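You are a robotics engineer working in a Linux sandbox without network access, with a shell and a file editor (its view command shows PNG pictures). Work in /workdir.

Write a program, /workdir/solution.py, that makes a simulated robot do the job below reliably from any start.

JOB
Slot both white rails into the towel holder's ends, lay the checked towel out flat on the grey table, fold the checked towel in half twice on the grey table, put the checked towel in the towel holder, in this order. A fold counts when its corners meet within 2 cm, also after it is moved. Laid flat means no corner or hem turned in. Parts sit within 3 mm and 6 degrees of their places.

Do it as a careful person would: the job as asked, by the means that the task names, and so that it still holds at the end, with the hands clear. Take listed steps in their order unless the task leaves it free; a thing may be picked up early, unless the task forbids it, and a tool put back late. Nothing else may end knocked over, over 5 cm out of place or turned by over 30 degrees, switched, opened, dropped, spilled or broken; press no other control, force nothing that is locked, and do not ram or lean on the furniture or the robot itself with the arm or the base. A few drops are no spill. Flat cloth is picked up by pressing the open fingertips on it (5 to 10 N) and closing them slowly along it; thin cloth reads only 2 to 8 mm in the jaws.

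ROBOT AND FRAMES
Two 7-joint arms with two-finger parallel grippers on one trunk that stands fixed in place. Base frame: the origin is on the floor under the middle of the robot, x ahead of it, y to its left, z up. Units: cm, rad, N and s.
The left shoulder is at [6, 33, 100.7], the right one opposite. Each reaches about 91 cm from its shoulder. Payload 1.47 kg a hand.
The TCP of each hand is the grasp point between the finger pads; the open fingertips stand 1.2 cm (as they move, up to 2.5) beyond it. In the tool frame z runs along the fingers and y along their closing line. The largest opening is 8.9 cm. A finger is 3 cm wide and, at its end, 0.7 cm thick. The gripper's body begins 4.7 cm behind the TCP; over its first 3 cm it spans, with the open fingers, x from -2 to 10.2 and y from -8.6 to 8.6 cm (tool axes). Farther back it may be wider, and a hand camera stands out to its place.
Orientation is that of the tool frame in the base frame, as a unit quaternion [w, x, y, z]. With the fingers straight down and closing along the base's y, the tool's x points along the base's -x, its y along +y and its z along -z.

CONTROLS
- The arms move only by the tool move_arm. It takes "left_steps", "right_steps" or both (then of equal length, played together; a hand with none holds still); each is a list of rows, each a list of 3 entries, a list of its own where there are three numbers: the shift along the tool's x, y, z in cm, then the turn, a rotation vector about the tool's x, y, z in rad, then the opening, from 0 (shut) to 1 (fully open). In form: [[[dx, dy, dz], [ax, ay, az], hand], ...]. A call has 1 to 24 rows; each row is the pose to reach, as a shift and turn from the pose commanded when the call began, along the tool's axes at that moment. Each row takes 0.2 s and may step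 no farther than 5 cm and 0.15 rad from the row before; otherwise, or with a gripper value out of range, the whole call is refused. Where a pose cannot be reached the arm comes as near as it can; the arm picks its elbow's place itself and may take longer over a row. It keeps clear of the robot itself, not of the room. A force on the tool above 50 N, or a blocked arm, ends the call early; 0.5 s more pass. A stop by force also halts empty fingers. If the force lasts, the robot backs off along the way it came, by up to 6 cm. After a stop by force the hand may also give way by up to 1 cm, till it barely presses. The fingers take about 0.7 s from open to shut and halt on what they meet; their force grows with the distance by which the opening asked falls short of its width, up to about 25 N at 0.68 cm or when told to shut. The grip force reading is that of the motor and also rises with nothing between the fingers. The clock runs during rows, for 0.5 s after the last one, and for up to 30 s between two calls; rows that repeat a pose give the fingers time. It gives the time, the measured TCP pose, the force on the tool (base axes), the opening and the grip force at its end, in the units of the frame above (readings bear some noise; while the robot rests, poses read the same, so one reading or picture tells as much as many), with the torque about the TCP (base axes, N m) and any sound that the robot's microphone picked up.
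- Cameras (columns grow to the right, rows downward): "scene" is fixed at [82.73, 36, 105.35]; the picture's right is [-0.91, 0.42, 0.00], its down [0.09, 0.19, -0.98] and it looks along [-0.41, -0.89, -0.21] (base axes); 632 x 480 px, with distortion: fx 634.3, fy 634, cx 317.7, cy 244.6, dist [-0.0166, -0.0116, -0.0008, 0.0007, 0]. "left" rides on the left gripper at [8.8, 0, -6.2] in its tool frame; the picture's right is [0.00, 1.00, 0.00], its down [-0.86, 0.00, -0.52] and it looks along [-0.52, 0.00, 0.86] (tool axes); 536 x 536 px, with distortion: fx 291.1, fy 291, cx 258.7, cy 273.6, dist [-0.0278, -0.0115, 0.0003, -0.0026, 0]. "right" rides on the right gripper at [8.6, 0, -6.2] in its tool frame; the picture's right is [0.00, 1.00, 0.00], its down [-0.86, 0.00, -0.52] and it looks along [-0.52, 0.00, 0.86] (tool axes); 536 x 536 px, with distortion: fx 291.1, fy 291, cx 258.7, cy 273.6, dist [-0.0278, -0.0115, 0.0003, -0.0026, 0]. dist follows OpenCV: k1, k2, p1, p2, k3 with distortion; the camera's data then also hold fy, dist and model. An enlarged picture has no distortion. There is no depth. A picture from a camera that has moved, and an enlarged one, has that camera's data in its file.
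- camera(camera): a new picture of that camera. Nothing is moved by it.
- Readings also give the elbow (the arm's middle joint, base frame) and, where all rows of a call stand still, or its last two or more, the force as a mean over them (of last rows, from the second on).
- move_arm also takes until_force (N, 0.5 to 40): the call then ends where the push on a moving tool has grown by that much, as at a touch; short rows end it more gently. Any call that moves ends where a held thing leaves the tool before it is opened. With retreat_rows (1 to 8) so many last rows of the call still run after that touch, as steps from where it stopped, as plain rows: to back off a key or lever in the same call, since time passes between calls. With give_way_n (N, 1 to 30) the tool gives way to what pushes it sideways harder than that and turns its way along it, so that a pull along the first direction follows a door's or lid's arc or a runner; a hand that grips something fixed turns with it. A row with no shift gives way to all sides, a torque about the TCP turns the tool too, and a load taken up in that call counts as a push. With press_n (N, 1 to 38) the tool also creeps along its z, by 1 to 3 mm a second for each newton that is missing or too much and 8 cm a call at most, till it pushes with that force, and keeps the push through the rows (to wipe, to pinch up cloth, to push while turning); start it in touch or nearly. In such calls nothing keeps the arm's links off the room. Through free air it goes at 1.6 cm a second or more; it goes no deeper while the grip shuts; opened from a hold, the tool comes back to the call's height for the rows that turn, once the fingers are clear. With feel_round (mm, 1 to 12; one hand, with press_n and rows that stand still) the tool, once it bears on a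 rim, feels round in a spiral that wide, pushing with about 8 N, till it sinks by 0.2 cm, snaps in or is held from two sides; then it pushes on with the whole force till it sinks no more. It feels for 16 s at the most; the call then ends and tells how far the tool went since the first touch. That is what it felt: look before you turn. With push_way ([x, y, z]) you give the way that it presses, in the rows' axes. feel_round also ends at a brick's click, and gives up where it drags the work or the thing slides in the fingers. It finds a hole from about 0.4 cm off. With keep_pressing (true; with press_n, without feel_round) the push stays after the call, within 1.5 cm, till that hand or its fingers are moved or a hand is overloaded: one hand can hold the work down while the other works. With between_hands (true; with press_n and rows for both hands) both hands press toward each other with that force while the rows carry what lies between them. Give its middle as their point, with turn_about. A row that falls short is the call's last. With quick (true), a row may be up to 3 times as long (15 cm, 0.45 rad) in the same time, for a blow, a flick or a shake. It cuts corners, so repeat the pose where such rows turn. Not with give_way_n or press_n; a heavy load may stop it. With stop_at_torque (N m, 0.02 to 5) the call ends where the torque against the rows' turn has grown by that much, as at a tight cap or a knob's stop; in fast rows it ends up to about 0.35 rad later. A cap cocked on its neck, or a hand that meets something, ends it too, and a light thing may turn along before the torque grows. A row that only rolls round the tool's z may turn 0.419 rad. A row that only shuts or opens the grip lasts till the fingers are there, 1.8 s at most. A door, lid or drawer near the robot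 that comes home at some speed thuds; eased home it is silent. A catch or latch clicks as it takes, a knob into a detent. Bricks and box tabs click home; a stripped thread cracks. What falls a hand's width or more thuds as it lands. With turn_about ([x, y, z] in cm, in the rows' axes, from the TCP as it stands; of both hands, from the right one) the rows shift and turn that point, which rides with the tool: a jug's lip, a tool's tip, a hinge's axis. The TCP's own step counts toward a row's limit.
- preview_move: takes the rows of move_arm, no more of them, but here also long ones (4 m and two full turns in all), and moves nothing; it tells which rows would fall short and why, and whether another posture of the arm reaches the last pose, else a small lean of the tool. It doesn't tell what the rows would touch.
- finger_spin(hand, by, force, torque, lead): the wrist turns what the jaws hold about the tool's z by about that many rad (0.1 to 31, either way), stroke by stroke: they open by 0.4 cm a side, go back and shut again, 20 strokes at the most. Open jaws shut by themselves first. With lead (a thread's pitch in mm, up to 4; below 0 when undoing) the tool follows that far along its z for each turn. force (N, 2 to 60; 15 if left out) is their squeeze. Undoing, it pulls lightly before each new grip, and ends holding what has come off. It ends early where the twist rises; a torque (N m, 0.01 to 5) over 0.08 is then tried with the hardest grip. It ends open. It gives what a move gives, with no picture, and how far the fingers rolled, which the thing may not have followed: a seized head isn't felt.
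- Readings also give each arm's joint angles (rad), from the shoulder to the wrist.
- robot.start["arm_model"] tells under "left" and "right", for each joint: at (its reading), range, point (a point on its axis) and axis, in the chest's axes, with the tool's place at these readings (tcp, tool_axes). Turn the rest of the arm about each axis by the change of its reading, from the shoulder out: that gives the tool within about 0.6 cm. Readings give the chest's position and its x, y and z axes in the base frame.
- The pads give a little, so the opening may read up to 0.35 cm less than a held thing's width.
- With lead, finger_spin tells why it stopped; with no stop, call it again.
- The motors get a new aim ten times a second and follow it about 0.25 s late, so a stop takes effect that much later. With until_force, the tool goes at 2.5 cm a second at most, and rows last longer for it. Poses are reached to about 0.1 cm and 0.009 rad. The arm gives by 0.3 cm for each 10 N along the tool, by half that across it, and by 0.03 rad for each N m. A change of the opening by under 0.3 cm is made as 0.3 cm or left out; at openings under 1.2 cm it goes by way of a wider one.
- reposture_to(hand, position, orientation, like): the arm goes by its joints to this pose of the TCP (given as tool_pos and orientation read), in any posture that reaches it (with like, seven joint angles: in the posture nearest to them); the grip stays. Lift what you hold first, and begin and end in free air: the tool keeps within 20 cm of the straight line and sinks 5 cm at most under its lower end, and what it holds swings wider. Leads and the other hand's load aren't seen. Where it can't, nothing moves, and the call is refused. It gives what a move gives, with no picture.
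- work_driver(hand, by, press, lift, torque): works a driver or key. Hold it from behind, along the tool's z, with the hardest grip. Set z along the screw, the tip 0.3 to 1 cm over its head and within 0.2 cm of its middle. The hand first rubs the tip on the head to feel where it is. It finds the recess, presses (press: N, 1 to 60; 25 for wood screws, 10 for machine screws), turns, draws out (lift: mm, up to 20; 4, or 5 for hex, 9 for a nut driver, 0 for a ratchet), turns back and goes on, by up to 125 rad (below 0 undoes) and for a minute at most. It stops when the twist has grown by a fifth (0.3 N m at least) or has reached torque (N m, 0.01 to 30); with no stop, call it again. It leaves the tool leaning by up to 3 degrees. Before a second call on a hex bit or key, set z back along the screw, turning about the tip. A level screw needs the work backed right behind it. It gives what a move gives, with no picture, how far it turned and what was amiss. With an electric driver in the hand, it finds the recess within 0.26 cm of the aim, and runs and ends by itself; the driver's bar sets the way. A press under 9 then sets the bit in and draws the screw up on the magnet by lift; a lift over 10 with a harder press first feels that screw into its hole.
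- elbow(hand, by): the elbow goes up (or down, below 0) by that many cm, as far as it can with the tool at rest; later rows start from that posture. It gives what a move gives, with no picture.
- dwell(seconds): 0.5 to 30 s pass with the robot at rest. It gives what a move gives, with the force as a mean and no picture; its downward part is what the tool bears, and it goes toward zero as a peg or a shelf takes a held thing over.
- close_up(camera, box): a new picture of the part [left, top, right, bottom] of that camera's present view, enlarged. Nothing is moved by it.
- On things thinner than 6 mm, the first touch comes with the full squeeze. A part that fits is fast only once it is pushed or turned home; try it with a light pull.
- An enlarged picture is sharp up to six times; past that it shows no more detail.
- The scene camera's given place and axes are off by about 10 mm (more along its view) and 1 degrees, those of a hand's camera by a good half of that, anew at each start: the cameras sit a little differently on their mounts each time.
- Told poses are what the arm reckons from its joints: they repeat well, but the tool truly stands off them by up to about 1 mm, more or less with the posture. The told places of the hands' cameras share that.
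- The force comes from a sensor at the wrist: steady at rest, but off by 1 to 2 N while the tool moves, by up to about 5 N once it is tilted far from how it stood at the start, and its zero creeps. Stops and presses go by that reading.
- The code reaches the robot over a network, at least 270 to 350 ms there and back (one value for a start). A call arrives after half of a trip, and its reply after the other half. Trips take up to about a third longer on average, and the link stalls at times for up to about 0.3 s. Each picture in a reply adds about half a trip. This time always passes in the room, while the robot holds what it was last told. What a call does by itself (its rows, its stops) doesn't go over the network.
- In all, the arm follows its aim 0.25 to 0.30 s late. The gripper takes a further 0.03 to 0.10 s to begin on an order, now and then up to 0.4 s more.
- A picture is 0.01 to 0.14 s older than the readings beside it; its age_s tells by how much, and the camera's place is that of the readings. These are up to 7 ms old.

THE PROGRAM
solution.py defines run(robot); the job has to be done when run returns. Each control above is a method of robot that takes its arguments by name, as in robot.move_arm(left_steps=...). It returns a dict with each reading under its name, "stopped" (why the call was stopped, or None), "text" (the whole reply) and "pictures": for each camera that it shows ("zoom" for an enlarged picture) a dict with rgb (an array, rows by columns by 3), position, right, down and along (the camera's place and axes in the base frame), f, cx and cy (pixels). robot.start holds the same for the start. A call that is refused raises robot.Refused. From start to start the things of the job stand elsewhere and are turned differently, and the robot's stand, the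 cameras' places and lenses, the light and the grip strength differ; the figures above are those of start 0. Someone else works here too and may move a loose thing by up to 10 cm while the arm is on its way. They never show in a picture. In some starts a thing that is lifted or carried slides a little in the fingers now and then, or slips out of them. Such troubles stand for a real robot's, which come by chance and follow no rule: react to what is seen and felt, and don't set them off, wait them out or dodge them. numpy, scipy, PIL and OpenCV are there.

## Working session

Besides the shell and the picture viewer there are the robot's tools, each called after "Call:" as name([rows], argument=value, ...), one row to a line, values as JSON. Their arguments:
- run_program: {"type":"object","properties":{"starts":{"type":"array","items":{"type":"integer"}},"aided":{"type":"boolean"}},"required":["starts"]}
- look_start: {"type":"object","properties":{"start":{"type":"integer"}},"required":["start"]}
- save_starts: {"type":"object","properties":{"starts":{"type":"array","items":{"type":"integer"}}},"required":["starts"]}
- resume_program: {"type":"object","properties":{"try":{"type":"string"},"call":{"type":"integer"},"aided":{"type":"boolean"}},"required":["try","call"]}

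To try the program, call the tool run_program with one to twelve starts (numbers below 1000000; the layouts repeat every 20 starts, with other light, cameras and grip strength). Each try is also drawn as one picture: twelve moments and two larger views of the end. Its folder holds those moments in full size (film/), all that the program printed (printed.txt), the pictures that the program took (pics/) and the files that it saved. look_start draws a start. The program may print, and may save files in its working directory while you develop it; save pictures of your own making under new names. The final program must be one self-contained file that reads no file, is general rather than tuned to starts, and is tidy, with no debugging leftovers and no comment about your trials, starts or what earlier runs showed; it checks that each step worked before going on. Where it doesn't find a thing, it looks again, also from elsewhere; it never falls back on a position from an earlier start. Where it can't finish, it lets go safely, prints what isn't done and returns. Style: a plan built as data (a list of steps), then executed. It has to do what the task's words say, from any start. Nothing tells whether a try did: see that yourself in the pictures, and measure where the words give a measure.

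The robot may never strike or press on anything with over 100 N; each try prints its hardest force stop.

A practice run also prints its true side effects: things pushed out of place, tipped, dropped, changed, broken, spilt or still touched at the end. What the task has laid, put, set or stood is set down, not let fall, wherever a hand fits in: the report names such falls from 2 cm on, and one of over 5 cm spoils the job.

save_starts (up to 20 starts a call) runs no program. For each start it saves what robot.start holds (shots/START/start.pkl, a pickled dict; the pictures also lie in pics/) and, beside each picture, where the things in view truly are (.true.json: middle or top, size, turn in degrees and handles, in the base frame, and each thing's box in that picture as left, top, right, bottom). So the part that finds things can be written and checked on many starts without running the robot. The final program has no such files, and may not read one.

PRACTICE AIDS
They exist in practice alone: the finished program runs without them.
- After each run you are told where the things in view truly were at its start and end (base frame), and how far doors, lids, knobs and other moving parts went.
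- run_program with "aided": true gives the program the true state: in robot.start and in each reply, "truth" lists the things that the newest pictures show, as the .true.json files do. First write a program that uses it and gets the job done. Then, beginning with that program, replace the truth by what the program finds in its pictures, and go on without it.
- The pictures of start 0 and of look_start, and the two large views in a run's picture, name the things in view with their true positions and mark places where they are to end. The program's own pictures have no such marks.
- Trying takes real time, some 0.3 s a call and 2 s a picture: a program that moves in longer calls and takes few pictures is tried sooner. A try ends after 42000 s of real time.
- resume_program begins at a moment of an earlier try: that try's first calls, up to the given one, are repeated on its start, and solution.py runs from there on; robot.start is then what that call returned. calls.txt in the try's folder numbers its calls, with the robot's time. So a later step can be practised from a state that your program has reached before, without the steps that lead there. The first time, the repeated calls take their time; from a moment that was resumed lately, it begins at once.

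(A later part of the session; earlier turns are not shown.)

```bash
cd /workdir; cat src/10_arms.py
```

```text
# ---------------------------------------------------------------- arms

SHOULDER = {"left": np.array([6.0, 33.0, 100.7]), "right": np.array([6.0, -33.0, 100.7])}
WRIST_BACK, WRIST_ASIDE, WRIST_RANGE = 24.68, 7.6, 63.8
FULL_GAP, FINGER_WIDTH, FINGER_THICKNESS = 8.89, 3.0, 0.7
ROWS_PER_CALL = 24
ROW_TURN = 0.135


def orientation(yaw, lean=(0.0, 0.0)):
    """Tool axes with the fingers down, turned by yaw and then leant toward the given (x, y).

    At yaw 0 the jaws close along y and the camera is on the robot's side.
    """
    tip = Rotation.from_rotvec([lean[1], -lean[0], 0.0])
    return (tip * Rotation.from_euler("z", yaw)).as_matrix() @ np.diag([-1.0, 1.0, -1.0])


def outward(hand, pos):
    return unit(np.asarray(pos)[:2] - SHOULDER[hand][:2])


def easy_yaw(hand, pos):
    """The yaw in the middle of the wrist's range."""
    return angle_of(outward(hand, pos)) + PI


def closing_yaw(hand, pos, line):
    """The easier of the two yaws that close the jaws along this line."""
    return nearest_turn(angle_of(line) - PI / 2, easy_yaw(hand, pos))


def stretch(hand, pos, axes):
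    """How far the wrist is from the shoulder in this pose."""
    span = np.asarray(pos) - WRIST_BACK * axes[:, 2] - SHOULDER[hand]
    along = span @ axes[:, 2]
    return math.hypot(along, math.sqrt(max(span @ span - along**2, 0.0)) - WRIST_ASIDE)


def lean_to_reach(hand, pos, lean=(0.0, 0.0), way=None, limit=WRIST_RANGE):
    """The given lean, with as little added along way (default: outward) as brings pos into reach."""
    out = outward(hand, pos)
    way = out if way is None else unit(way) * math.copysign(1.0, np.dot(way, out))
    lean = np.asarray(lean, float)
    amounts = np.arange(0.0, 1.8, 0.01)
    spans = []
    for amount in amounts:
        spans.append(stretch(hand, pos, orientation(0.0, lean + amount * way)))
        if spans[-1] <= limit:
            break
    return lean + amounts[int(np.argmin(spans))] * way


def tip_length(gap):
    """How far the fingertips stand beyond the TCP at this opening."""
    return 2.5 - 0.0155 * gap**2


@dataclass
class Aim:
    """Where a hand is to go. A yaw or gap of None stays as it is."""
    pos: np.ndarray
    yaw: float = None
    gap: float = None
    lean: tuple = (0.0, 0.0)

    @classmethod
    def of(cls, pos, axes):
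        fingers = axes[:, 2]
        sideways = np.linalg.norm(fingers[:2])
        lean = fingers[:2] * math.atan2(sideways, -fingers[2]) / max(sideways, 1e-9)
        turn = orientation(0.0, lean).T @ axes
        return cls(pos, -math.atan2(turn[1, 0], turn[0, 0]), None, lean)


def fingertips_at(hand, point, yaw, gap=None, lean=(0.0, 0.0)):
    """The pose that has the fingertips over this point, with their lowest edge at its height.

    Near the table the hand leans for reach across its closing line, so that both fingers stay level.
    """
    pos, length = np.asarray(point, float) + [0, 0, 2.5], tip_length(gap or 0.0)
    half_size = np.array([FINGER_WIDTH / 2, (gap or 0.0) / 2 + FINGER_THICKNESS])
    low = point[2] < TABLE_Z + 10 and abs(heading(yaw) @ outward(hand, pos)) > 0.5
    for _ in range(3):
        full_lean = lean_to_reach(hand, pos, lean, heading(yaw) if low else None)
        axes = orientation(yaw, full_lean)
        pos = point - length * axes[:, 2] + [0, 0, half_size @ abs(axes[2, :2])]
    return Aim(pos, yaw, gap, full_lean)


PARKED = {"left": Aim(np.array([28.0, 38.0, 108.0]), PI, FULL_GAP),
          "right": Aim(np.array([21.0, -66.0, 108.0]), PI, FULL_GAP)}
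PLAIN_POSTURE = {"left": [-0.2, 0.0, 0.0, 2.1, 0.0, 1.2, 0.0], "right": [-1.1, -0.2, 0.0, 2.1, 0.0, 1.2, 0.0]}
CLEAR_Z = 98.0


class Arms:
    """Moves the hands along straight legs and keeps their latest readings."""

    def __init__(self, robot):
        self.robot = robot
        self.readings = dict(robot.start)
        self.gap = {hand: self.width(hand) for hand in HANDS}
        self.holding = set()

    def call(self, control, **arguments):
        try:
            reply = getattr(self.robot, control)(**arguments)
        except self.robot.Refused as refusal:
            raise Trouble(f"{control} was refused: {refusal}") from refusal
        if control != "preview_move":
            self.readings.update(reply)
        return reply

    def pos(self, hand):
        return np.array(self.readings[hand + "_tool_pos"], float)

    def axes(self, hand):
        w, x, y, z = self.readings[hand + "_orientation"]
        return Rotation.from_quat([x, y, z, w]).as_matrix()

    def width(self, hand):
        return self.readings[hand + "_gripper_width"]

    def force(self, hand):
        return np.array(self.readings[hand + "_wrist_force"], float)

    def here(self, hand):
        """The present pose as an Aim."""
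        aim = Aim.of(self.pos(hand), self.axes(hand))
        roll = self.readings[hand + "_joint angles"][6] * (1 if hand == "left" else -1)
        return replace(aim, yaw=nearest_turn(aim.yaw, easy_yaw(hand, aim.pos) + roll, 2 * PI), gap=self.gap[hand])

    def _frames(self, legs, step):
        """Poses, one for each row, that lead through the legs; a leg maps hands to Aims."""
        last = {hand: self.here(hand) for leg in legs for hand in leg}
        frames = []
        for leg in legs:
            goal = dict(last)
            for hand, aim in leg.items():
                pos = np.asarray(aim.pos, float)
                yaw = last[hand].yaw if aim.yaw is None else nearest_turn(aim.yaw, easy_yaw(hand, pos), 2 * PI)
                goal[hand] = Aim(pos, yaw, last[hand].gap if aim.gap is None else aim.gap, lean_to_reach(hand, pos, aim.lean))
            count = max(max(np.linalg.norm(goal[hand].pos - last[hand].pos) / step,
                            math.hypot(goal[hand].yaw - last[hand].yaw,
                                       np.linalg.norm(goal[hand].lean - last[hand].lean)) / ROW_TURN, 1)
                        for hand in goal)
            while True:
                part = [{hand: self._between(hand, last[hand], goal[hand], share) for hand in goal}
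                        for share in np.linspace(0, 1, math.ceil(count) + 1)]
                turns = [Rotation.from_matrix(a[hand][1].T @ b[hand][1]).magnitude()
                         for a, b in zip(part, part[1:]) for hand in goal]
                if max(turns) <= ROW_TURN or count > 150:
                    break
                count *= 1.15
            frames += part[1:]
            last = goal
        return frames

    @staticmethod
    def _between(hand, start, end, share):
        pos = start.pos + share * (end.pos - start.pos)
        lean = lean_to_reach(hand, pos, start.lean + share * (end.lean - start.lean), limit=WRIST_RANGE + 0.7)
        return pos, orientation(start.yaw + share * (end.yaw - start.yaw), lean), end.gap

    def _rows(self, frames):
        rows = {}
        for hand in frames[0]:
            pos, axes = self.pos(hand), self.axes(hand)
            rows[hand + "_steps"] = [
                [(axes.T @ (p - pos)).tolist(), Rotation.from_matrix(axes.T @ r).as_rotvec().tolist(),
                 float(np.clip(gap / FULL_GAP, 0, 1))] for p, r, gap in (frame[hand] for frame in frames)]
        return rows

    def _away(self, frame):
        """How far the hands are from a frame; a radian counts as 5 cm."""
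        return max(math.dist(pos, self.pos(hand)) + 5 * Rotation.from_matrix(axes.T @ self.axes(hand)).magnitude()
                   for hand, (pos, axes, _) in frame.items())

    def play(self, frames, **options):
        """Runs the frames. True if they all ran, False if a touch that was asked for ended them.

        After a row that falls just short, the rest still run, with leave to take a longer step.
        """
        while frames:
            part, frames = frames[:ROWS_PER_CALL], frames[ROWS_PER_CALL:]
            reply = self.call("move_arm", **self._rows(part), **options)
            self.gap.update({hand: frame[2] for hand, frame in part[-1].items()})
            stopped, reached = reply["stopped"], min(range(len(part)), key=lambda k: self._away(part[k]))
            if stopped and "left the tool" in stopped:
                if any(f"{hand} hand" in stopped for hand in self.holding):
                    raise Slipped(stopped)
                frames = part[reached:] + frames
            elif stopped and "until_force" in options and "limit" not in stopped:
                return False
            elif stopped:
                raise (OutOfReach if "blocked" in stopped else Trouble)(stopped)
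            elif "out of reach" in reply["text"]:
                log("SHORT", reply["t"], reached, len(part), self._away(part[reached]), [line for line in reply["text"].splitlines() if "out of reach" in line], [reply[hand + "_joint angles"] for hand in part[0]])
                if self._away(part[reached]) > 1.8:
                    raise OutOfReach(next(line for line in reply["text"].splitlines() if "out of reach" in line))
                frames, options["quick"] = part[reached + 1:] + frames, "press_n" not in options
        return True

    def go(self, *legs, step=4.5, rest=0, **options):
        """Moves through the legs, at most step a row, then rests for so many rows."""
        frames = self._frames(legs, step)
        return self.play(frames + frames[-1:] * rest, **options)

    def dash(self, legs):
        """Moves through the legs quickly, with one row for each."""
        self.play([{hand: (aim.pos, orientation(aim.yaw, aim.lean), aim.gap) for hand, aim in leg.items()} for leg in legs], quick=True)

    def can_go(self, *legs):
        frames = self._frames(legs, 4.5)
        keep = np.unique(np.linspace(0, len(frames) - 1, ROWS_PER_CALL).round().astype(int))
        return "every row is in reach" in self.call("preview_move", **self._rows([frames[i] for i in keep]))

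    def shifted(self, hand, shift, gap=None):
        """The Aim that moves a hand by a shift without turning it."""
        return Aim(self.pos(hand) + shift, None, gap, self.here(hand).lean)

    def is_parked(self, hand):
        joints = np.subtract(self.readings[hand + "_joint angles"], PLAIN_POSTURE[hand])
        return math.dist(self.pos(hand), PARKED[hand].pos) < 2 and abs(joints[:6]).max() < 1.0

    def park(self, hands=HANDS):
        """Lifts these hands and takes them aside. An arm that has got twisted goes back to its plain posture."""
        hands = [hand for hand in hands if not self.is_parked(hand)]
        if hands:
            with contextlib.suppress(OutOfReach):
                self.go({hand: self.shifted(hand, [0, 0, max(0.0, CLEAR_Z - self.pos(hand)[2])]) for hand in hands},
                        {hand: PARKED[hand] for hand in hands})
        hands = [hand for hand in hands if not self.is_parked(hand)]
        for hand, out in itertools.product(hands, (10, 0, -10)):
            pos = self.pos(hand)
            if pos[2] < CLEAR_Z - 4:
                with contextlib.suppress(OutOfReach):
                    self.go({hand: Aim(at_height(pos[:2] + out * outward(hand, pos), CLEAR_Z))})
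        for hand in hands:
            log("REPOSTURE", hand, self.readings["t"], self.pos(hand), self.readings[hand + "_joint angles"])
            x, y, z, w = Rotation.from_matrix(orientation(PARKED[hand].yaw)).as_quat()
            self.call("reposture_to", hand=hand, position=PARKED[hand].pos.tolist(), orientation=[w, x, y, z], like=PLAIN_POSTURE[hand])
            log("   ->", self.readings["t"], self.pos(hand), self.readings[hand + "_joint angles"])

    def fingertips(self, hand):
        return self.pos(hand) + tip_length(self.width(hand)) * self.axes(hand)[:, 2]
```

```bash
cd /workdir; wc -l src/*; cat src/00_head.py; cat src/10_arms.py
```

```text
    76 src/00_head.py
   249 src/10_arms.py
   146 src/20_view.py
   282 src/30_holder.py
   306 src/40_rails.py
   249 src/50_cloth.py
   507 src/60_towel.py
   186 src/70_folds.py
   173 src/80_stow.py
    93 src/90_plan.py
  2267 total
"""Slot two rails into a towel holder, spread a towel, fold it twice and lay it in the holder.

Lengths are in cm, angles in rad, forces in N; places are in the robot's base frame.
"""
import collections
import contextlib
import itertools
import math
from dataclasses import dataclass, replace
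from functools import partial
from typing import Callable

import cv2
import numpy as np
from scipy import ndimage, optimize
from scipy.spatial.transform import Rotation

PI = math.pi
HANDS = ("left", "right")
TABLE_Z = 74.0


class Trouble(Exception):
    """A step did not go as planned."""


class Slipped(Trouble):
    """A hand has lost what it held."""


class Missed(Trouble):
    """The jaws have shut without what they were to take."""


class OutOfReach(Trouble):
    """An arm has stopped short of its pose."""


def unit(v):
    v = np.asarray(v, float)
    return v / np.linalg.norm(v)


def heading(angle):
    return np.array([math.cos(angle), math.sin(angle)])


def angle_of(v):
    return math.atan2(v[1], v[0])


def left_of(v):
    return np.array([-v[1], v[0]])


def at_height(xy, z):
    xy = np.asarray(xy, float)[..., :2]
    return np.concatenate([xy, np.full(xy.shape[:-1] + (1,), float(z))], axis=-1)


def nearest_turn(angle, near, period=PI):
    """The angle, give or take whole periods, that lies closest to near."""
    return angle + period * round((near - angle) / period)


def excess(value, least, most):
    """How far a value lies outside a range."""
    return abs(value - np.clip(value, least, most))


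def rectangle(centre, angle, length, width):
    along = heading(angle)
    signs = np.array([[1, 1], [-1, 1], [-1, -1], [1, -1]]) / 2
    return np.asarray(centre)[:2] + signs[:, :1] * length * along + signs[:, 1:] * width * left_of(along)


# ---------------------------------------------------------------- arms

SHOULDER = {"left": np.array([6.0, 33.0, 100.7]), "right": np.array([6.0, -33.0, 100.7])}
WRIST_BACK, WRIST_ASIDE, WRIST_RANGE = 24.68, 7.6, 63.8
FULL_GAP, FINGER_WIDTH, FINGER_THICKNESS = 8.89, 3.0, 0.7
ROWS_PER_CALL = 24
ROW_TURN = 0.135


def orientation(yaw, lean=(0.0, 0.0)):
    """Tool axes with the fingers down, turned by yaw and then leant toward the given (x, y).

    At yaw 0 the jaws close along y and the camera is on the robot's side.
    """
    tip = Rotation.from_rotvec([lean[1], -lean[0], 0.0])
    return (tip * Rotation.from_euler("z", yaw)).as_matrix() @ np.diag([-1.0, 1.0, -1.0])


def outward(hand, pos):
    return unit(np.asarray(pos)[:2] - SHOULDER[hand][:2])


def easy_yaw(hand, pos):
    """The yaw in the middle of the wrist's range."""
    return angle_of(outward(hand, pos)) + PI


def closing_yaw(hand, pos, line):
    """The easier of the two yaws that close the jaws along this line."""
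    return nearest_turn(angle_of(line) - PI / 2, easy_yaw(hand, pos))


def stretch(hand, pos, axes):
    """How far the wrist is from the shoulder in this pose."""
    span = np.asarray(pos) - WRIST_BACK * axes[:, 2] - SHOULDER[hand]
    along = span @ axes[:, 2]
    return math.hypot(along, math.sqrt(max(span @ span - along**2, 0.0)) - WRIST_ASIDE)


def lean_to_reach(hand, pos, lean=(0.0, 0.0), way=None, limit=WRIST_RANGE):
    """The given lean, with as little added along way (default: outward) as brings pos into reach."""
    out = outward(hand, pos)
    way = out if way is None else unit(way) * math.copysign(1.0, np.dot(way, out))
    lean = np.asarray(lean, float)
    amounts = np.arange(0.0, 1.8, 0.01)
    spans = []
    for amount in amounts:
        spans.append(stretch(hand, pos, orientation(0.0, lean + amount * way)))
        if spans[-1] <= limit:
            break
    return lean + amounts[int(np.argmin(spans))] * way


def tip_length(gap):
    """How far the fingertips stand beyond the TCP at this opening."""
    return 2.5 - 0.0155 * gap**2


@dataclass
class Aim:
    """Where a hand is to go. A yaw or gap of None stays as it is."""
    pos: np.ndarray
    yaw: float = None
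    gap: float = None
    lean: tuple = (0.0, 0.0)

    @classmethod
    def of(cls, pos, axes):
        fingers = axes[:, 2]
        sideways = np.linalg.norm(fingers[:2])
        lean = fingers[:2] * math.atan2(sideways, -fingers[2]) / max(sideways, 1e-9)
        turn = orientation(0.0, lean).T @ axes
        return cls(pos, -math.atan2(turn[1, 0], turn[0, 0]), None, lean)


def fingertips_at(hand, point, yaw, gap=None, lean=(0.0, 0.0)):
    """The pose that has the fingertips over this point, with their lowest edge at its height.

    Near the table the hand leans for reach across its closing line, so that both fingers stay level.
    """
    pos, length = np.asarray(point, float) + [0, 0, 2.5], tip_length(gap or 0.0)
    half_size = np.array([FINGER_WIDTH / 2, (gap or 0.0) / 2 + FINGER_THICKNESS])
    low = point[2] < TABLE_Z + 10 and abs(heading(yaw) @ outward(hand, pos)) > 0.5
    for _ in range(3):
        full_lean = lean_to_reach(hand, pos, lean, heading(yaw) if low else None)
        axes = orientation(yaw, full_lean)
        pos = point - length * axes[:, 2] + [0, 0, half_size @ abs(axes[2, :2])]
    return Aim(pos, yaw, gap, full_lean)


PARKED = {"left": Aim(np.array([28.0, 38.0, 108.0]), PI, FULL_GAP),
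          "right": Aim(np.array([21.0, -66.0, 108.0]), PI, FULL_GAP)}
PLAIN_POSTURE = {"left": [-0.2, 0.0, 0.0, 2.1, 0.0, 1.2, 0.0], "right": [-1.1, -0.2, 0.0, 2.1, 0.0, 1.2, 0.0]}
CLEAR_Z = 98.0


class Arms:
    """Moves the hands along straight legs and keeps their latest readings."""

    def __init__(self, robot):
        self.robot = robot
        self.readings = dict(robot.start)
        self.gap = {hand: self.width(hand) for hand in HANDS}
        self.holding = set()

    def call(self, control, **arguments):
        try:
            reply = getattr(self.robot, control)(**arguments)
        except self.robot.Refused as refusal:
            raise Trouble(f"{control} was refused: {refusal}") from refusal
        if control != "preview_move":
            self.readings.update(reply)
        return reply

    def pos(self, hand):
        return np.array(self.readings[hand + "_tool_pos"], float)

    def axes(self, hand):
        w, x, y, z = self.readings[hand + "_orientation"]
        return Rotation.from_quat([x, y, z, w]).as_matrix()

    def width(self, hand):
        return self.readings[hand + "_gripper_width"]

    def force(self, hand):
        return np.array(self.readings[hand + "_wrist_force"], float)

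    def here(self, hand):
        """The present pose as an Aim."""
        aim = Aim.of(self.pos(hand), self.axes(hand))
        roll = self.readings[hand + "_joint angles"][6] * (1 if hand == "left" else -1)
        return replace(aim, yaw=nearest_turn(aim.yaw, easy_yaw(hand, aim.pos) + roll, 2 * PI), gap=self.gap[hand])

    def _frames(self, legs, step):
        """Poses, one for each row, that lead through the legs; a leg maps hands to Aims."""
        last = {hand: self.here(hand) for leg in legs for hand in leg}
        frames = []
        for leg in legs:
            goal = dict(last)
            for hand, aim in leg.items():
                pos = np.asarray(aim.pos, float)
                yaw = last[hand].yaw if aim.yaw is None else nearest_turn(aim.yaw, easy_yaw(hand, pos), 2 * PI)
                goal[hand] = Aim(pos, yaw, last[hand].gap if aim.gap is None else aim.gap, lean_to_reach(hand, pos, aim.lean))
            count = max(max(np.linalg.norm(goal[hand].pos - last[hand].pos) / step,
                            math.hypot(goal[hand].yaw - last[hand].yaw,
                                       np.linalg.norm(goal[hand].lean - last[hand].lean)) / ROW_TURN, 1)
                        for hand in goal)
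            while True:
                part = [{hand: self._between(hand, last[hand], goal[hand], share) for hand in goal}
                        for share in np.linspace(0, 1, math.ceil(count) + 1)]
                turns = [Rotation.from_matrix(a[hand][1].T @ b[hand][1]).magnitude()
                         for a, b in zip(part, part[1:]) for hand in goal]
                if max(turns) <= ROW_TURN or count > 150:
                    break
                count *= 1.15
            frames += part[1:]
            last = goal
        return frames

    @staticmethod
    def _between(hand, start, end, share):
        pos = start.pos + share * (end.pos - start.pos)
        lean = lean_to_reach(hand, pos, start.lean + share * (end.lean - start.lean), limit=WRIST_RANGE + 0.7)
        return pos, orientation(start.yaw + share * (end.yaw - start.yaw), lean), end.gap

    def _rows(self, frames):
        rows = {}
        for hand in frames[0]:
            pos, axes = self.pos(hand), self.axes(hand)
            rows[hand + "_steps"] = [
                [(axes.T @ (p - pos)).tolist(), Rotation.from_matrix(axes.T @ r).as_rotvec().tolist(),
                 float(np.clip(gap / FULL_GAP, 0, 1))] for p, r, gap in (frame[hand] for frame in frames)]
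        return rows

    def _away(self, frame):
        """How far the hands are from a frame; a radian counts as 5 cm."""
        return max(math.dist(pos, self.pos(hand)) + 5 * Rotation.from_matrix(axes.T @ self.axes(hand)).magnitude()
                   for hand, (pos, axes, _) in frame.items())

    def play(self, frames, **options):
        """Runs the frames. True if they all ran, False if a touch that was asked for ended them.

        After a row that falls just short, the rest still run, with leave to take a longer step.
        """
        while frames:
            part, frames = frames[:ROWS_PER_CALL], frames[ROWS_PER_CALL:]
            reply = self.call("move_arm", **self._rows(part), **options)
            self.gap.update({hand: frame[2] for hand, frame in part[-1].items()})
            stopped, reached = reply["stopped"], min(range(len(part)), key=lambda k: self._away(part[k]))
            if stopped and "left the tool" in stopped:
                if any(f"{hand} hand" in stopped for hand in self.holding):
                    raise Slipped(stopped)
                frames = part[reached:] + frames
            elif stopped and "until_force" in options and "limit" not in stopped:
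                return False
            elif stopped:
                raise (OutOfReach if "blocked" in stopped else Trouble)(stopped)
            elif "out of reach" in reply["text"]:
                log("SHORT", reply["t"], reached, len(part), self._away(part[reached]), [line for line in reply["text"].splitlines() if "out of reach" in line], [reply[hand + "_joint angles"] for hand in part[0]])
                if self._away(part[reached]) > 1.8:
                    raise OutOfReach(next(line for line in reply["text"].splitlines() if "out of reach" in line))
                frames, options["quick"] = part[reached + 1:] + frames, "press_n" not in options
        return True

    def go(self, *legs, step=4.5, rest=0, **options):
        """Moves through the legs, at most step a row, then rests for so many rows."""
        frames = self._frames(legs, step)
        return self.play(frames + frames[-1:] * rest, **options)

    def dash(self, legs):
        """Moves through the legs quickly, with one row for each."""
        self.play([{hand: (aim.pos, orientation(aim.yaw, aim.lean), aim.gap) for hand, aim in leg.items()} for leg in legs], quick=True)

    def can_go(self, *legs):
        frames = self._frames(legs, 4.5)
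        keep = np.unique(np.linspace(0, len(frames) - 1, ROWS_PER_CALL).round().astype(int))
        return "every row is in reach" in self.call("preview_move", **self._rows([frames[i] for i in keep]))

    def shifted(self, hand, shift, gap=None):
        """The Aim that moves a hand by a shift without turning it."""
        return Aim(self.pos(hand) + shift, None, gap, self.here(hand).lean)

    def is_parked(self, hand):
        joints = np.subtract(self.readings[hand + "_joint angles"], PLAIN_POSTURE[hand])
        return math.dist(self.pos(hand), PARKED[hand].pos) < 2 and abs(joints[:6]).max() < 1.0

    def park(self, hands=HANDS):
        """Lifts these hands and takes them aside. An arm that has got twisted goes back to its plain posture."""
        hands = [hand for hand in hands if not self.is_parked(hand)]
        if hands:
            with contextlib.suppress(OutOfReach):
                self.go({hand: self.shifted(hand, [0, 0, max(0.0, CLEAR_Z - self.pos(hand)[2])]) for hand in hands},
                        {hand: PARKED[hand] for hand in hands})
        hands = [hand for hand in hands if not self.is_parked(hand)]
        for hand, out in itertools.product(hands, (10, 0, -10)):
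            pos = self.pos(hand)
            if pos[2] < CLEAR_Z - 4:
                with contextlib.suppress(OutOfReach):
                    self.go({hand: Aim(at_height(pos[:2] + out * outward(hand, pos), CLEAR_Z))})
        for hand in hands:
            log("REPOSTURE", hand, self.readings["t"], self.pos(hand), self.readings[hand + "_joint angles"])
            x, y, z, w = Rotation.from_matrix(orientation(PARKED[hand].yaw)).as_quat()
            self.call("reposture_to", hand=hand, position=PARKED[hand].pos.tolist(), orientation=[w, x, y, z], like=PLAIN_POSTURE[hand])
            log("   ->", self.readings["t"], self.pos(hand), self.readings[hand + "_joint angles"])

    def fingertips(self, hand):
        return self.pos(hand) + tip_length(self.width(hand)) * self.axes(hand)[:, 2]
```

```bash
cd /workdir; cat src/70_folds.py; cat src/80_stow.py
```

```text
# ---------------------------------------------------------------- folding the towel

CREASE_GAP, RIDGE_GAPS, RIDGE_STANDS = 4.8, (5.1, 5.7, 6.5), 3.1
HEM_INSET, CLOSED_INSET = 1.8, 1.0
RIDGE_LIFT = 4.0
TWO_LAYERS = (0.325, 1.0)
BRUSH, LOW_LEAN, RETREAT = 11.0, 0.75, 2.8


@dataclass
class Fold:
    """How a fold is made: the hands pinch the crease at both ends, lift it and lay it down toward the robot.

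    turn is the hands' yaw against the way ahead, and landing tells what the place needs where the towel is laid.
    lean is how far the hands lie back as the towel first touches: the less it bends there, the less its layers shift.
    A double towel is laid down in one quick stroke, which gives its layers no time to shift.
    """
    double: bool
    turn: float
    lean: float
    landing: Needs


FIRST_FOLD = Fold(False, PI / 2, 0.6, Needs(
    (0.5, 1.1),
    (("anything", 3.5, (12, 15, 17, 17)), ("low things", 2, (18, 0, 18, 17)), ("tall things", 2, (22, 20, 25, 17))),
    ((SHOULDER["left"], (10, 0), 40, 67), (SHOULDER["right"], (-10, 0), 34, 67), (SHOULDER["right"], (-19, 15), 28, 99),
     (SHOULDER["right"], (-11, -15), 34, 99),
     (np.zeros(2), (-19, 15), 28, 99), (SHOULDER["left"], (23, 15), 40, 78), (SHOULDER["right"], (23, -15), 40, 78))))
SECOND_FOLD = Fold(True, 3 * PI / 2, 1.4, Needs(
    (-0.35, 0.1),
    (("anything", 5, (9, 15, 14, 12)), ("low things", 2, (20, 0, 13, 13)), ("tall things", 2, (22, 9, 13, 21))),
    ((SHOULDER["left"], (20, 10), 40, 77), (SHOULDER["right"], (20, -10), 40, 77), (SHOULDER["left"], (-8, 10), 50, 99),
     (SHOULDER["right"], (-8, -10), 45, 99), (np.zeros(2), (-8, 0), 46, 99))))

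Outline = collections.namedtuple("Outline", "ground distance length width")
HALF = Outline(TABLE_Z + 0.4, 36, TOWEL_WIDTH, TOWEL_LENGTH / 2)
QUARTER = Outline(TABLE_Z + 0.8, 30, TOWEL_LENGTH / 2, TOWEL_WIDTH / 2)
STOWED = QUARTER._replace(ground=FLOOR_Z + 0.8)
CORNER_PLAY = 2.2


class Folder(TowelHands):
    """Folds the flat towel. packet is where it lies after a fold, facing along the crease to the left."""

    def __init__(self, arms, spreader):
        super().__init__(arms)
        self.spreader = spreader
        self.packet = self.crease = self.half = self.flap = None

    def find_crease(self, fold):
        """Finds the line that halves the towel's long sides; gives where the hands are to pinch it, along those sides."""
        corners = self.spreader.cloth.quadrangle()[0]
        ends, sides = (corners[[0, 2]] + corners[[1, 3]]) / 2, corners[[0, 3]] - corners[[1, 2]]
        left, right = HEM_INSET, CLOSED_INSET if fold.double else HEM_INSET
        ahead = self.packet.angle - PI if fold.double else self.spreader.lane.angle
        self.crease = Spot(ends.mean(0), nearest_turn(angle_of(ends[1] - ends[0]) - PI / 2, ahead)).moved(0, (right - left) / 2)
        self.half = (np.linalg.norm(ends[1] - ends[0]) - left - right) / 2
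        self.flap = np.linalg.norm(sides, axis=1).mean() / 2
        self.turns = dict.fromkeys(HANDS, fold.turn + nearest_turn(angle_of(sides.sum(0)) - self.crease.angle, 0))
        log("crease", self.crease.centre, math.degrees(self.crease.angle), "skew", 1000 * (self.turns["left"] - fold.turn))
        self.arms.go(self.pair(self.crease, self.half + 4, 21, gap=CREASE_GAP))
        return {hand: (self.crease.at(0, SIDE[hand] * self.half), self.crease.angle + self.turns[hand]) for hand in HANDS}

    def pinch_single(self):
        self.pinch(self.find_crease(FIRST_FOLD), CREASE_GAP)
        truth('scene')

    def pinch_ridge(self, hand, place):
        """Pinches a ridge in both layers, and lifts it a little to feel that the lower one comes along.

        The fingers press only till the ridge stands, since they would pin the lower layer down.
        """
        places = {hand: place}
        for gap in RIDGE_GAPS:
            self.touch_down(places, gap)
            self.work_jaws(places, [gap, *np.linspace(gap, RIDGE_STANDS, 5)], press_n=PRESS)
            log(shot(hand, 'p1'))
            self.work_jaws(places, [RIDGE_STANDS] * 3 + [2.2, 0.0], rise=0.8)
            log("pinch", [(hand, self.arms.fingertips(hand), self.arms.width(hand), self.arms.force(hand)[2])])
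            self.arms.go(self.over(places, TABLE_Z + 2.2, 0.0), step=1, rest=1)
            log("lifted", self.arms.width(hand))
            log(shot(hand, 'lifted'))
            if not excess(self.arms.width(hand), *TWO_LAYERS):
                self.arms.holding.add(hand)
                return
            self.flatten_ridge(places)
        raise Missed("the jaws do not catch the lower layer")

    def flatten_ridge(self, places):
        self.arms.go(self.over(places, TABLE_Z + 0.4, 0.0), step=1.4)
        self.unpinch(places, CREASE_GAP, HOVER_Z)

    def pinch_double(self):
        """Raises a ridge from the edge where the layers are joined, and then pinches it at the hems."""
        places = self.find_crease(SECOND_FOLD)
        self.pinch_ridge("right", places["right"])
        span = 2 * self.half - 3
        lifted = self.crease.at(0, span - math.sqrt(span**2 - RIDGE_LIFT**2) - self.half)
        self.move(self.over({"right": (lifted, places["right"][1])}, TABLE_Z + 0.3 + RIDGE_LIFT, 0.0), step=1.4)
        try:
            self.pinch_ridge("left", places["left"])
        except Missed:
            self.flatten_ridge({"right": places["right"]})
            raise
        truth('scene')

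    def fold_path(self, fold, landing, lean):
        """The legs that carry the hanging towel to a landing, brush it down there, jerk it straight and leave it.

        The jerk takes up the slack that friction would leave in the outer layers. Each stage of the last three
        is a way ahead of where the crease is to lie, a height and a lean.
        """
        crease, drop, low = self.crease, self.flap - 1.2, min(lean, LOW_LEAN)
        end = landing.moved(-drop / 2)
        start = end.moved(drop + BRUSH + 3)
        carry = [self.pair(Spot(crease.centre + share * (start.centre - crease.centre), crease.angle + share * (start.angle - crease.angle)),
                           self.half, drop + 4) for share in np.linspace(0, 1, 5)] + [self.pair(start, self.half, drop + 4, lean)]
        jerk = [(3.5, 2, low), (1.5, 1.2, low), (0.5, 1, low), (0, 0.8, low)]
        if fold.double:
            brush = [(drop + BRUSH + 2, drop + 1.2, lean)]
            jerk[:0] = [(drop + 2, drop - 5, lean), (9.5, 4, (lean + low) / 2), (7.5, 1.5, low), (7.5, 1.5, low),
                        (10, 2.3, low), (13, 3, low), (13, 3, low)]
        else:
            brush = [(drop + BRUSH + 2, drop - 0.2, lean), (drop + 2, drop - 3.5, lean), (9, 3.5, (lean + low) / 2),
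                     (7.5, 1.5, low), (13, 3, low)]
        leave = [(-RETREAT * math.sin(low), 0.35 + RETREAT * math.cos(low), low), (4, 19, low)]
        return carry, *([self.pair(end.moved(ahead), self.half, height, leant, gap) for ahead, height, leant in part]
                        for part, gap in ((brush, 0.0), (jerk, 0.0), (leave, 1.5)))

    def choose_landing(self, fold):
        """The best place for the folded towel that the arms can follow it to, and the lean that they manage there."""
        landings = list(self.spreader.table.spots(*fold.landing))
        for k, less in sorted(itertools.product(range(len(landings)), range(4)), key=lambda way: way[0] + 5 * way[1]):
            way = landings[k], fold.lean * (1 - 0.15 * less)
            if self.arms.can_go(*itertools.chain(*self.fold_path(fold, *way))):
                return way
        return landings[0], 0.3

    def fold(self, fold):
        """Lifts the pinched crease and lays the towel down."""
        landing, lean = self.choose_landing(fold)
        log("landing", landing.centre, math.degrees(landing.angle), lean)
        carry, brush, jerk, leave = self.fold_path(fold, landing, lean)
        self.move(carry[0], step=2.5)
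        truth('scene')
        if fold.double and min(self.arms.width(hand) for hand in HANDS) < TWO_LAYERS[0]:
            raise Slipped("the lower layer has left the jaws")
        self.move(*carry[1:], step=2, rest=3)
        self.move(*brush, step=2)
        log("hover", [self.arms.readings[hand + "_joint angles"] for hand in HANDS])
        truth('scene')
        self.arms.dash(jerk)
        log("laid", [self.arms.readings[hand + "_joint angles"] for hand in HANDS])
        truth('scene')
        self.spreader.where, self.packet = landing.centre, Spot(landing.centre, landing.angle + PI / 2)
        self.arms.holding.clear()
        self.arms.go({hand: self.arms.shifted(hand, 0, 1.5) for hand in HANDS})
        with contextlib.suppress(Trouble):
            self.arms.go(leave[0], step=1)
            self.arms.go(leave[1])
        log("left", [self.arms.readings[hand + "_joint angles"] for hand in HANDS])
        with contextlib.suppress(Trouble):
            self.arms.park()

    def locate(self, outline):
        """Finds where the folded towel lies now."""
        corners = self.spreader.observe(outline.distance, outline.ground).quadrangle()[0]
        self.packet = Spot(corners.mean(0), nearest_turn(angle_of((corners[[0, 3]] - corners[[1, 2]]).sum(0)), self.packet.angle))
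        self.spreader.hems = heading(self.packet.angle + (0 if outline is HALF else PI / 2))
        dump("packet", self.packet)

    def check(self, outline):
        """Sees that the folded towel has no more than the outline that it has when its corners meet."""
        self.locate(outline)
        cloth = self.spreader.cloth
        corners, stray = cloth.quadrangle()
        sides, (length, width) = side_lengths(corners), cloth.chart.box_round(cloth.mask)[2:]
        log("folded", sides, stray, (length, width), corners.ravel())
        truth()
        if max(stray, length - outline.length, width - outline.width, abs(sides[1] - sides[3])) > CORNER_PLAY:
            raise Trouble("the towel's corners do not meet")
        if outline is not STOWED and self.spreader.table.room(corners, "low things").min() < 0:
            raise Trouble("the folded towel does not lie on the bare table")


# ---------------------------------------------------------------- putting the folded towel in the holder

PACKET_LENGTH, PACKET_WIDTH, PACKET_THICKNESS = TOWEL_LENGTH / 2, TOWEL_WIDTH / 2, 0.3
SLIDE_PRESS, SLIDE_LEAD, GATE_GAP = 4.0, 3.5, 4.2
SCOOP_DEPTH, SCOOP_OUTSIDE, FOUR_LAYERS = 4.4, 1.5, (0.36, 1.05)
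TOW_HEIGHT, TOW_LEAN, TOW_LENGTH = 9.0, -0.15, 12.0
TAIL_HOME, TAIL_RADIUS = 7.6, 8.0


def packet_border(spot):
    return spot.border(PACKET_LENGTH / 2, PACKET_LENGTH / 2, PACKET_WIDTH / 2, PACKET_WIDTH / 2)


def handier_turn(spots):
    """How far the right wrist must twist to close the jaws along each of these spots, and its yaw against them."""
    return min((max(abs(nearest_turn(spot.angle + turn - easy_yaw("right", spot.centre), 0, 2 * PI)) for spot in spots), turn)
               for turn in (PI / 2, -PI / 2))


@dataclass
class Route:
    """How the folded towel is towed to its home: it comes in askew by bend, and its tail follows an arc."""
    home: Spot
    bend: float

    def tail(self, share):
        """Where the part that trails on the ground is, with this share of the bend still to go."""
        bend = share * self.bend
        return Spot(self.home.at(TAIL_HOME + TAIL_RADIUS * abs(math.sin(bend)), math.copysign(TAIL_RADIUS * (1 - math.cos(bend)), bend)),
                    self.home.angle + bend)

    def gate(self):
        """Where the towel lies before the holder when the tow begins."""
        entry = self.tail(1)
        rim = max(entry.locate(corner)[0] for corner in rectangle(self.home.centre, self.home.angle, *HOLDER_SIZE[:2]))
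        return entry.moved(rim + GATE_GAP + PACKET_LENGTH / 2)

    def tow(self):
        """The hand's places on the way, each with a height and a lean."""
        end = self.home.moved(SCOOP_DEPTH - PACKET_LENGTH / 2)
        return ([(self.tail(1).moved(-3), TOW_HEIGHT, TOW_LEAN)] +
                [(self.tail(share).moved(share - 1 - TOW_LENGTH), TOW_HEIGHT - 2 + 2 * share, TOW_LEAN) for share in np.linspace(1, 0, 6)] +
                [(end.moved(0.3), 3.0, 0.0), (end.moved(-0.2), 1.5, 0.0)])


class Stower(TowelHands):
    """Tows the folded towel into the holder. Its loose end never hangs, so that its layers stay as they are.

    Its spots face from the towel's closed edge, where all layers are joined, to that loose end.
    """

    def __init__(self, arms, folder, work):
        super().__init__(arms)
        self.folder, self.spreader, self.work = folder, folder.spreader, work
        self.route = None

    def confirm_holder(self):
        self.work.confirm()
        self.spreader.follow(self.work.holder)

    def slide_path(self, gate):
        start = self.folder.packet
        swing = nearest_turn(gate.angle - start.angle, 0, 2 * PI)
        return [Spot(start.centre + share * (gate.centre - start.centre), start.angle + share * swing) for share in np.linspace(0, 1, 7)]

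    def route_cost(self, route):
        table, gate = self.spreader.table, route.gate()
        path, edge = self.slide_path(gate), gate.moved(SCOOP_DEPTH / 2 - PACKET_LENGTH / 2)
        spans = [math.dist(point, SHOULDER["right"][:2]) for point in (gate.at(-SLIDE_LEAD), edge.centre)]
        twist = max(handier_turn(path)[0], handier_turn([edge] + [spot for spot, _, _ in route.tow()])[0])
        crowded = max(max(1 - table.room(packet_border(spot), "low things").min(),
                          -table.room(spot.moved(-SLIDE_LEAD).border(9, 9, 11, 11), "tall things").min(), 0) for spot in path[1:])
        return (3 * route.bend**2 + excess(np.array(spans), 25, UPRIGHT_REACH - 1).max()**2 / 2 + 20 * max(twist - 2.2, 0) + 5 * crowded +
                max(1 - table.room(packet_border(gate)).min(), 0)**2 / 4)

    def slide(self, gate):
        """Presses the open fingertips on the towel, and slides it over the table to the gate."""
        arms, path = self.arms, self.slide_path(gate)
        turn = handier_turn(path)[1]

        def over(spot, z):
            return {"right": fingertips_at("right", at_height(spot.at(-SLIDE_LEAD), z), spot.angle + turn, FULL_GAP)}

        arms.go(over(path[0], HOVER_Z), rest=1)
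        self.descend(over(path[0], TABLE_Z + 1.0))
        arms.go(over(path[0], TABLE_Z + 0.6), rest=3, press_n=SLIDE_PRESS)
        arms.go(*[over(spot, arms.fingertips("right")[2]) for spot in path[1:]], step=1.5, press_n=SLIDE_PRESS)
        log("slid", arms.fingertips("right"), arms.force("right"), arms.here("right").lean)
        self.raise_hands(["right"])
        self.spreader.where, self.folder.packet = gate.centre, gate

    def line_up(self):
        """Chooses the route into the holder, and slides the towel till it is seen to lie at its gate."""
        holder = self.work.holder
        self.route = min((Route(Spot(holder.centre[:2], holder.angle + half_turns * PI), bend)
                          for half_turns in (0, 1) for bend in np.linspace(-1.5, 1.5, 61)), key=self.route_cost)
        gate = self.route.gate()
        log("route", self.route.home.centre, math.degrees(self.route.home.angle), self.route.bend, gate.centre, self.route_cost(self.route))
        for _ in range(4):
            packet = self.folder.packet
            log("at gate?", gate.locate(packet.centre), nearest_turn(packet.angle - gate.angle, 0, 2 * PI))
            if math.dist(packet.centre, gate.centre) < 1.2 and math.cos(packet.angle - gate.angle) > 0.995:
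                return
            self.slide(gate)
            self.folder.check(QUARTER)
        raise Trouble("the folded towel does not follow the hand")

    def scoop(self):
        """Takes the closed edge. After a miss it looks again and takes more of the towel, or less."""
        for deeper in (0.0, 0.5, -0.5):
            length = side_lengths(self.spreader.cloth.quadrangle()[0])[::2].mean()
            if self.gather(self.folder.packet.moved(deeper - length / 2)):
                self.arms.holding.add("right")
                return
            self.folder.locate(QUARTER)
            truth()
        raise Missed("the jaws do not catch the layers of the folded towel neatly")

    def gather(self, edge):
        """Gathers all layers at an edge into the right hand, or lets them go. One finger pins them, the other comes from outside."""
        arms, wide = self.arms, SCOOP_DEPTH + SCOOP_OUTSIDE
        self.turns["right"] = turn = handier_turn([edge] + [spot for spot, _, _ in self.route.tow()])[1]

        def pose(gap, z):
            """The hand tilts so that the outer finger is on the table while the inner one is on the cloth."""
            thickness = np.interp(gap, [2, wide - 1.5], [PACKET_THICKNESS + 0.15, PACKET_THICKNESS])
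            return {"right": fingertips_at("right", at_height(edge.at(SCOOP_DEPTH - gap / 2), z), edge.angle + turn, gap,
                                           math.asin(thickness / (gap + FINGER_THICKNESS)) * heading(edge.angle))}

        arms.go(pose(wide, HOVER_Z), rest=1)
        self.descend(pose(wide, TABLE_Z + 0.4))
        arms.go(*[pose(gap, TABLE_Z) for gap in [wide] * 4 + [*np.linspace(wide, 1.3, 13)[1:]]], press_n=PRESS)
        log("scooping", arms.fingertips("right"), arms.width("right"), arms.force("right"), arms.here("right").lean)
        log(shot("right", "scooping"))
        self.work_jaws(["right"], [0.0], press_n=PRESS)
        log("scoop", arms.fingertips("right"), arms.width("right"))
        log(shot("right", "scoop"))
        caught = not excess(arms.width("right"), *FOUR_LAYERS)
        if not caught:
            self.let_go(edge.moved(SCOOP_DEPTH), 0.5)
        return caught

    def towing(self, spot, height, lean=0.0, gap=0.0):
        return {"right": fingertips_at("right", at_height(spot.centre, TABLE_Z + height), spot.angle + self.turns["right"], gap,
                                       lean * heading(spot.angle))}

    def let_go(self, spot, height):
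        """Opens the jaws with the inner finger standing still, so that the gathered edge unrolls."""
        self.arms.holding.clear()
        self.arms.go(self.towing(spot, height), *[self.towing(spot.moved(-gap / 2), height, gap=gap) for gap in np.linspace(1.3, 4.8, 6)], rest=2)
        self.raise_hands(["right"])

    def tow(self):
        grip, path = self.folder.packet.moved(SCOOP_DEPTH - PACKET_LENGTH / 2), self.route.tow()
        self.move(self.towing(grip.moved(-0.3), 3), self.towing(grip.moved(-3), TOW_HEIGHT, TOW_LEAN), step=1.5, rest=1)
        truth('scene')
        self.move(*[self.towing(*place) for place in path[:2]], step=1.5)
        truth('scene')
        self.move(*[self.towing(*place) for place in path[2:]], step=1.4, rest=1)
        log("stow force", self.arms.force("right"))
        truth('scene')
        self.let_go(*path[-1][:2])
        self.spreader.where, self.folder.packet = self.route.home.centre, self.route.home

    def check(self):
        """Sees that the towel lies inside the holder, still folded."""
        self.folder.check(STOWED)
        log("in holder", self.route.home.locate(self.folder.packet.centre), self.folder.packet.angle - self.route.home.angle)
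        corners = at_height(self.spreader.cloth.quadrangle()[0], FLOOR_Z)
        if (abs(self.work.holder.to_local(corners)[:, :2]) > [SLOT_OFFSET, HOLDER_SIZE[1] / 2]).any():
            raise Trouble("the towel is not wholly inside the holder")
```

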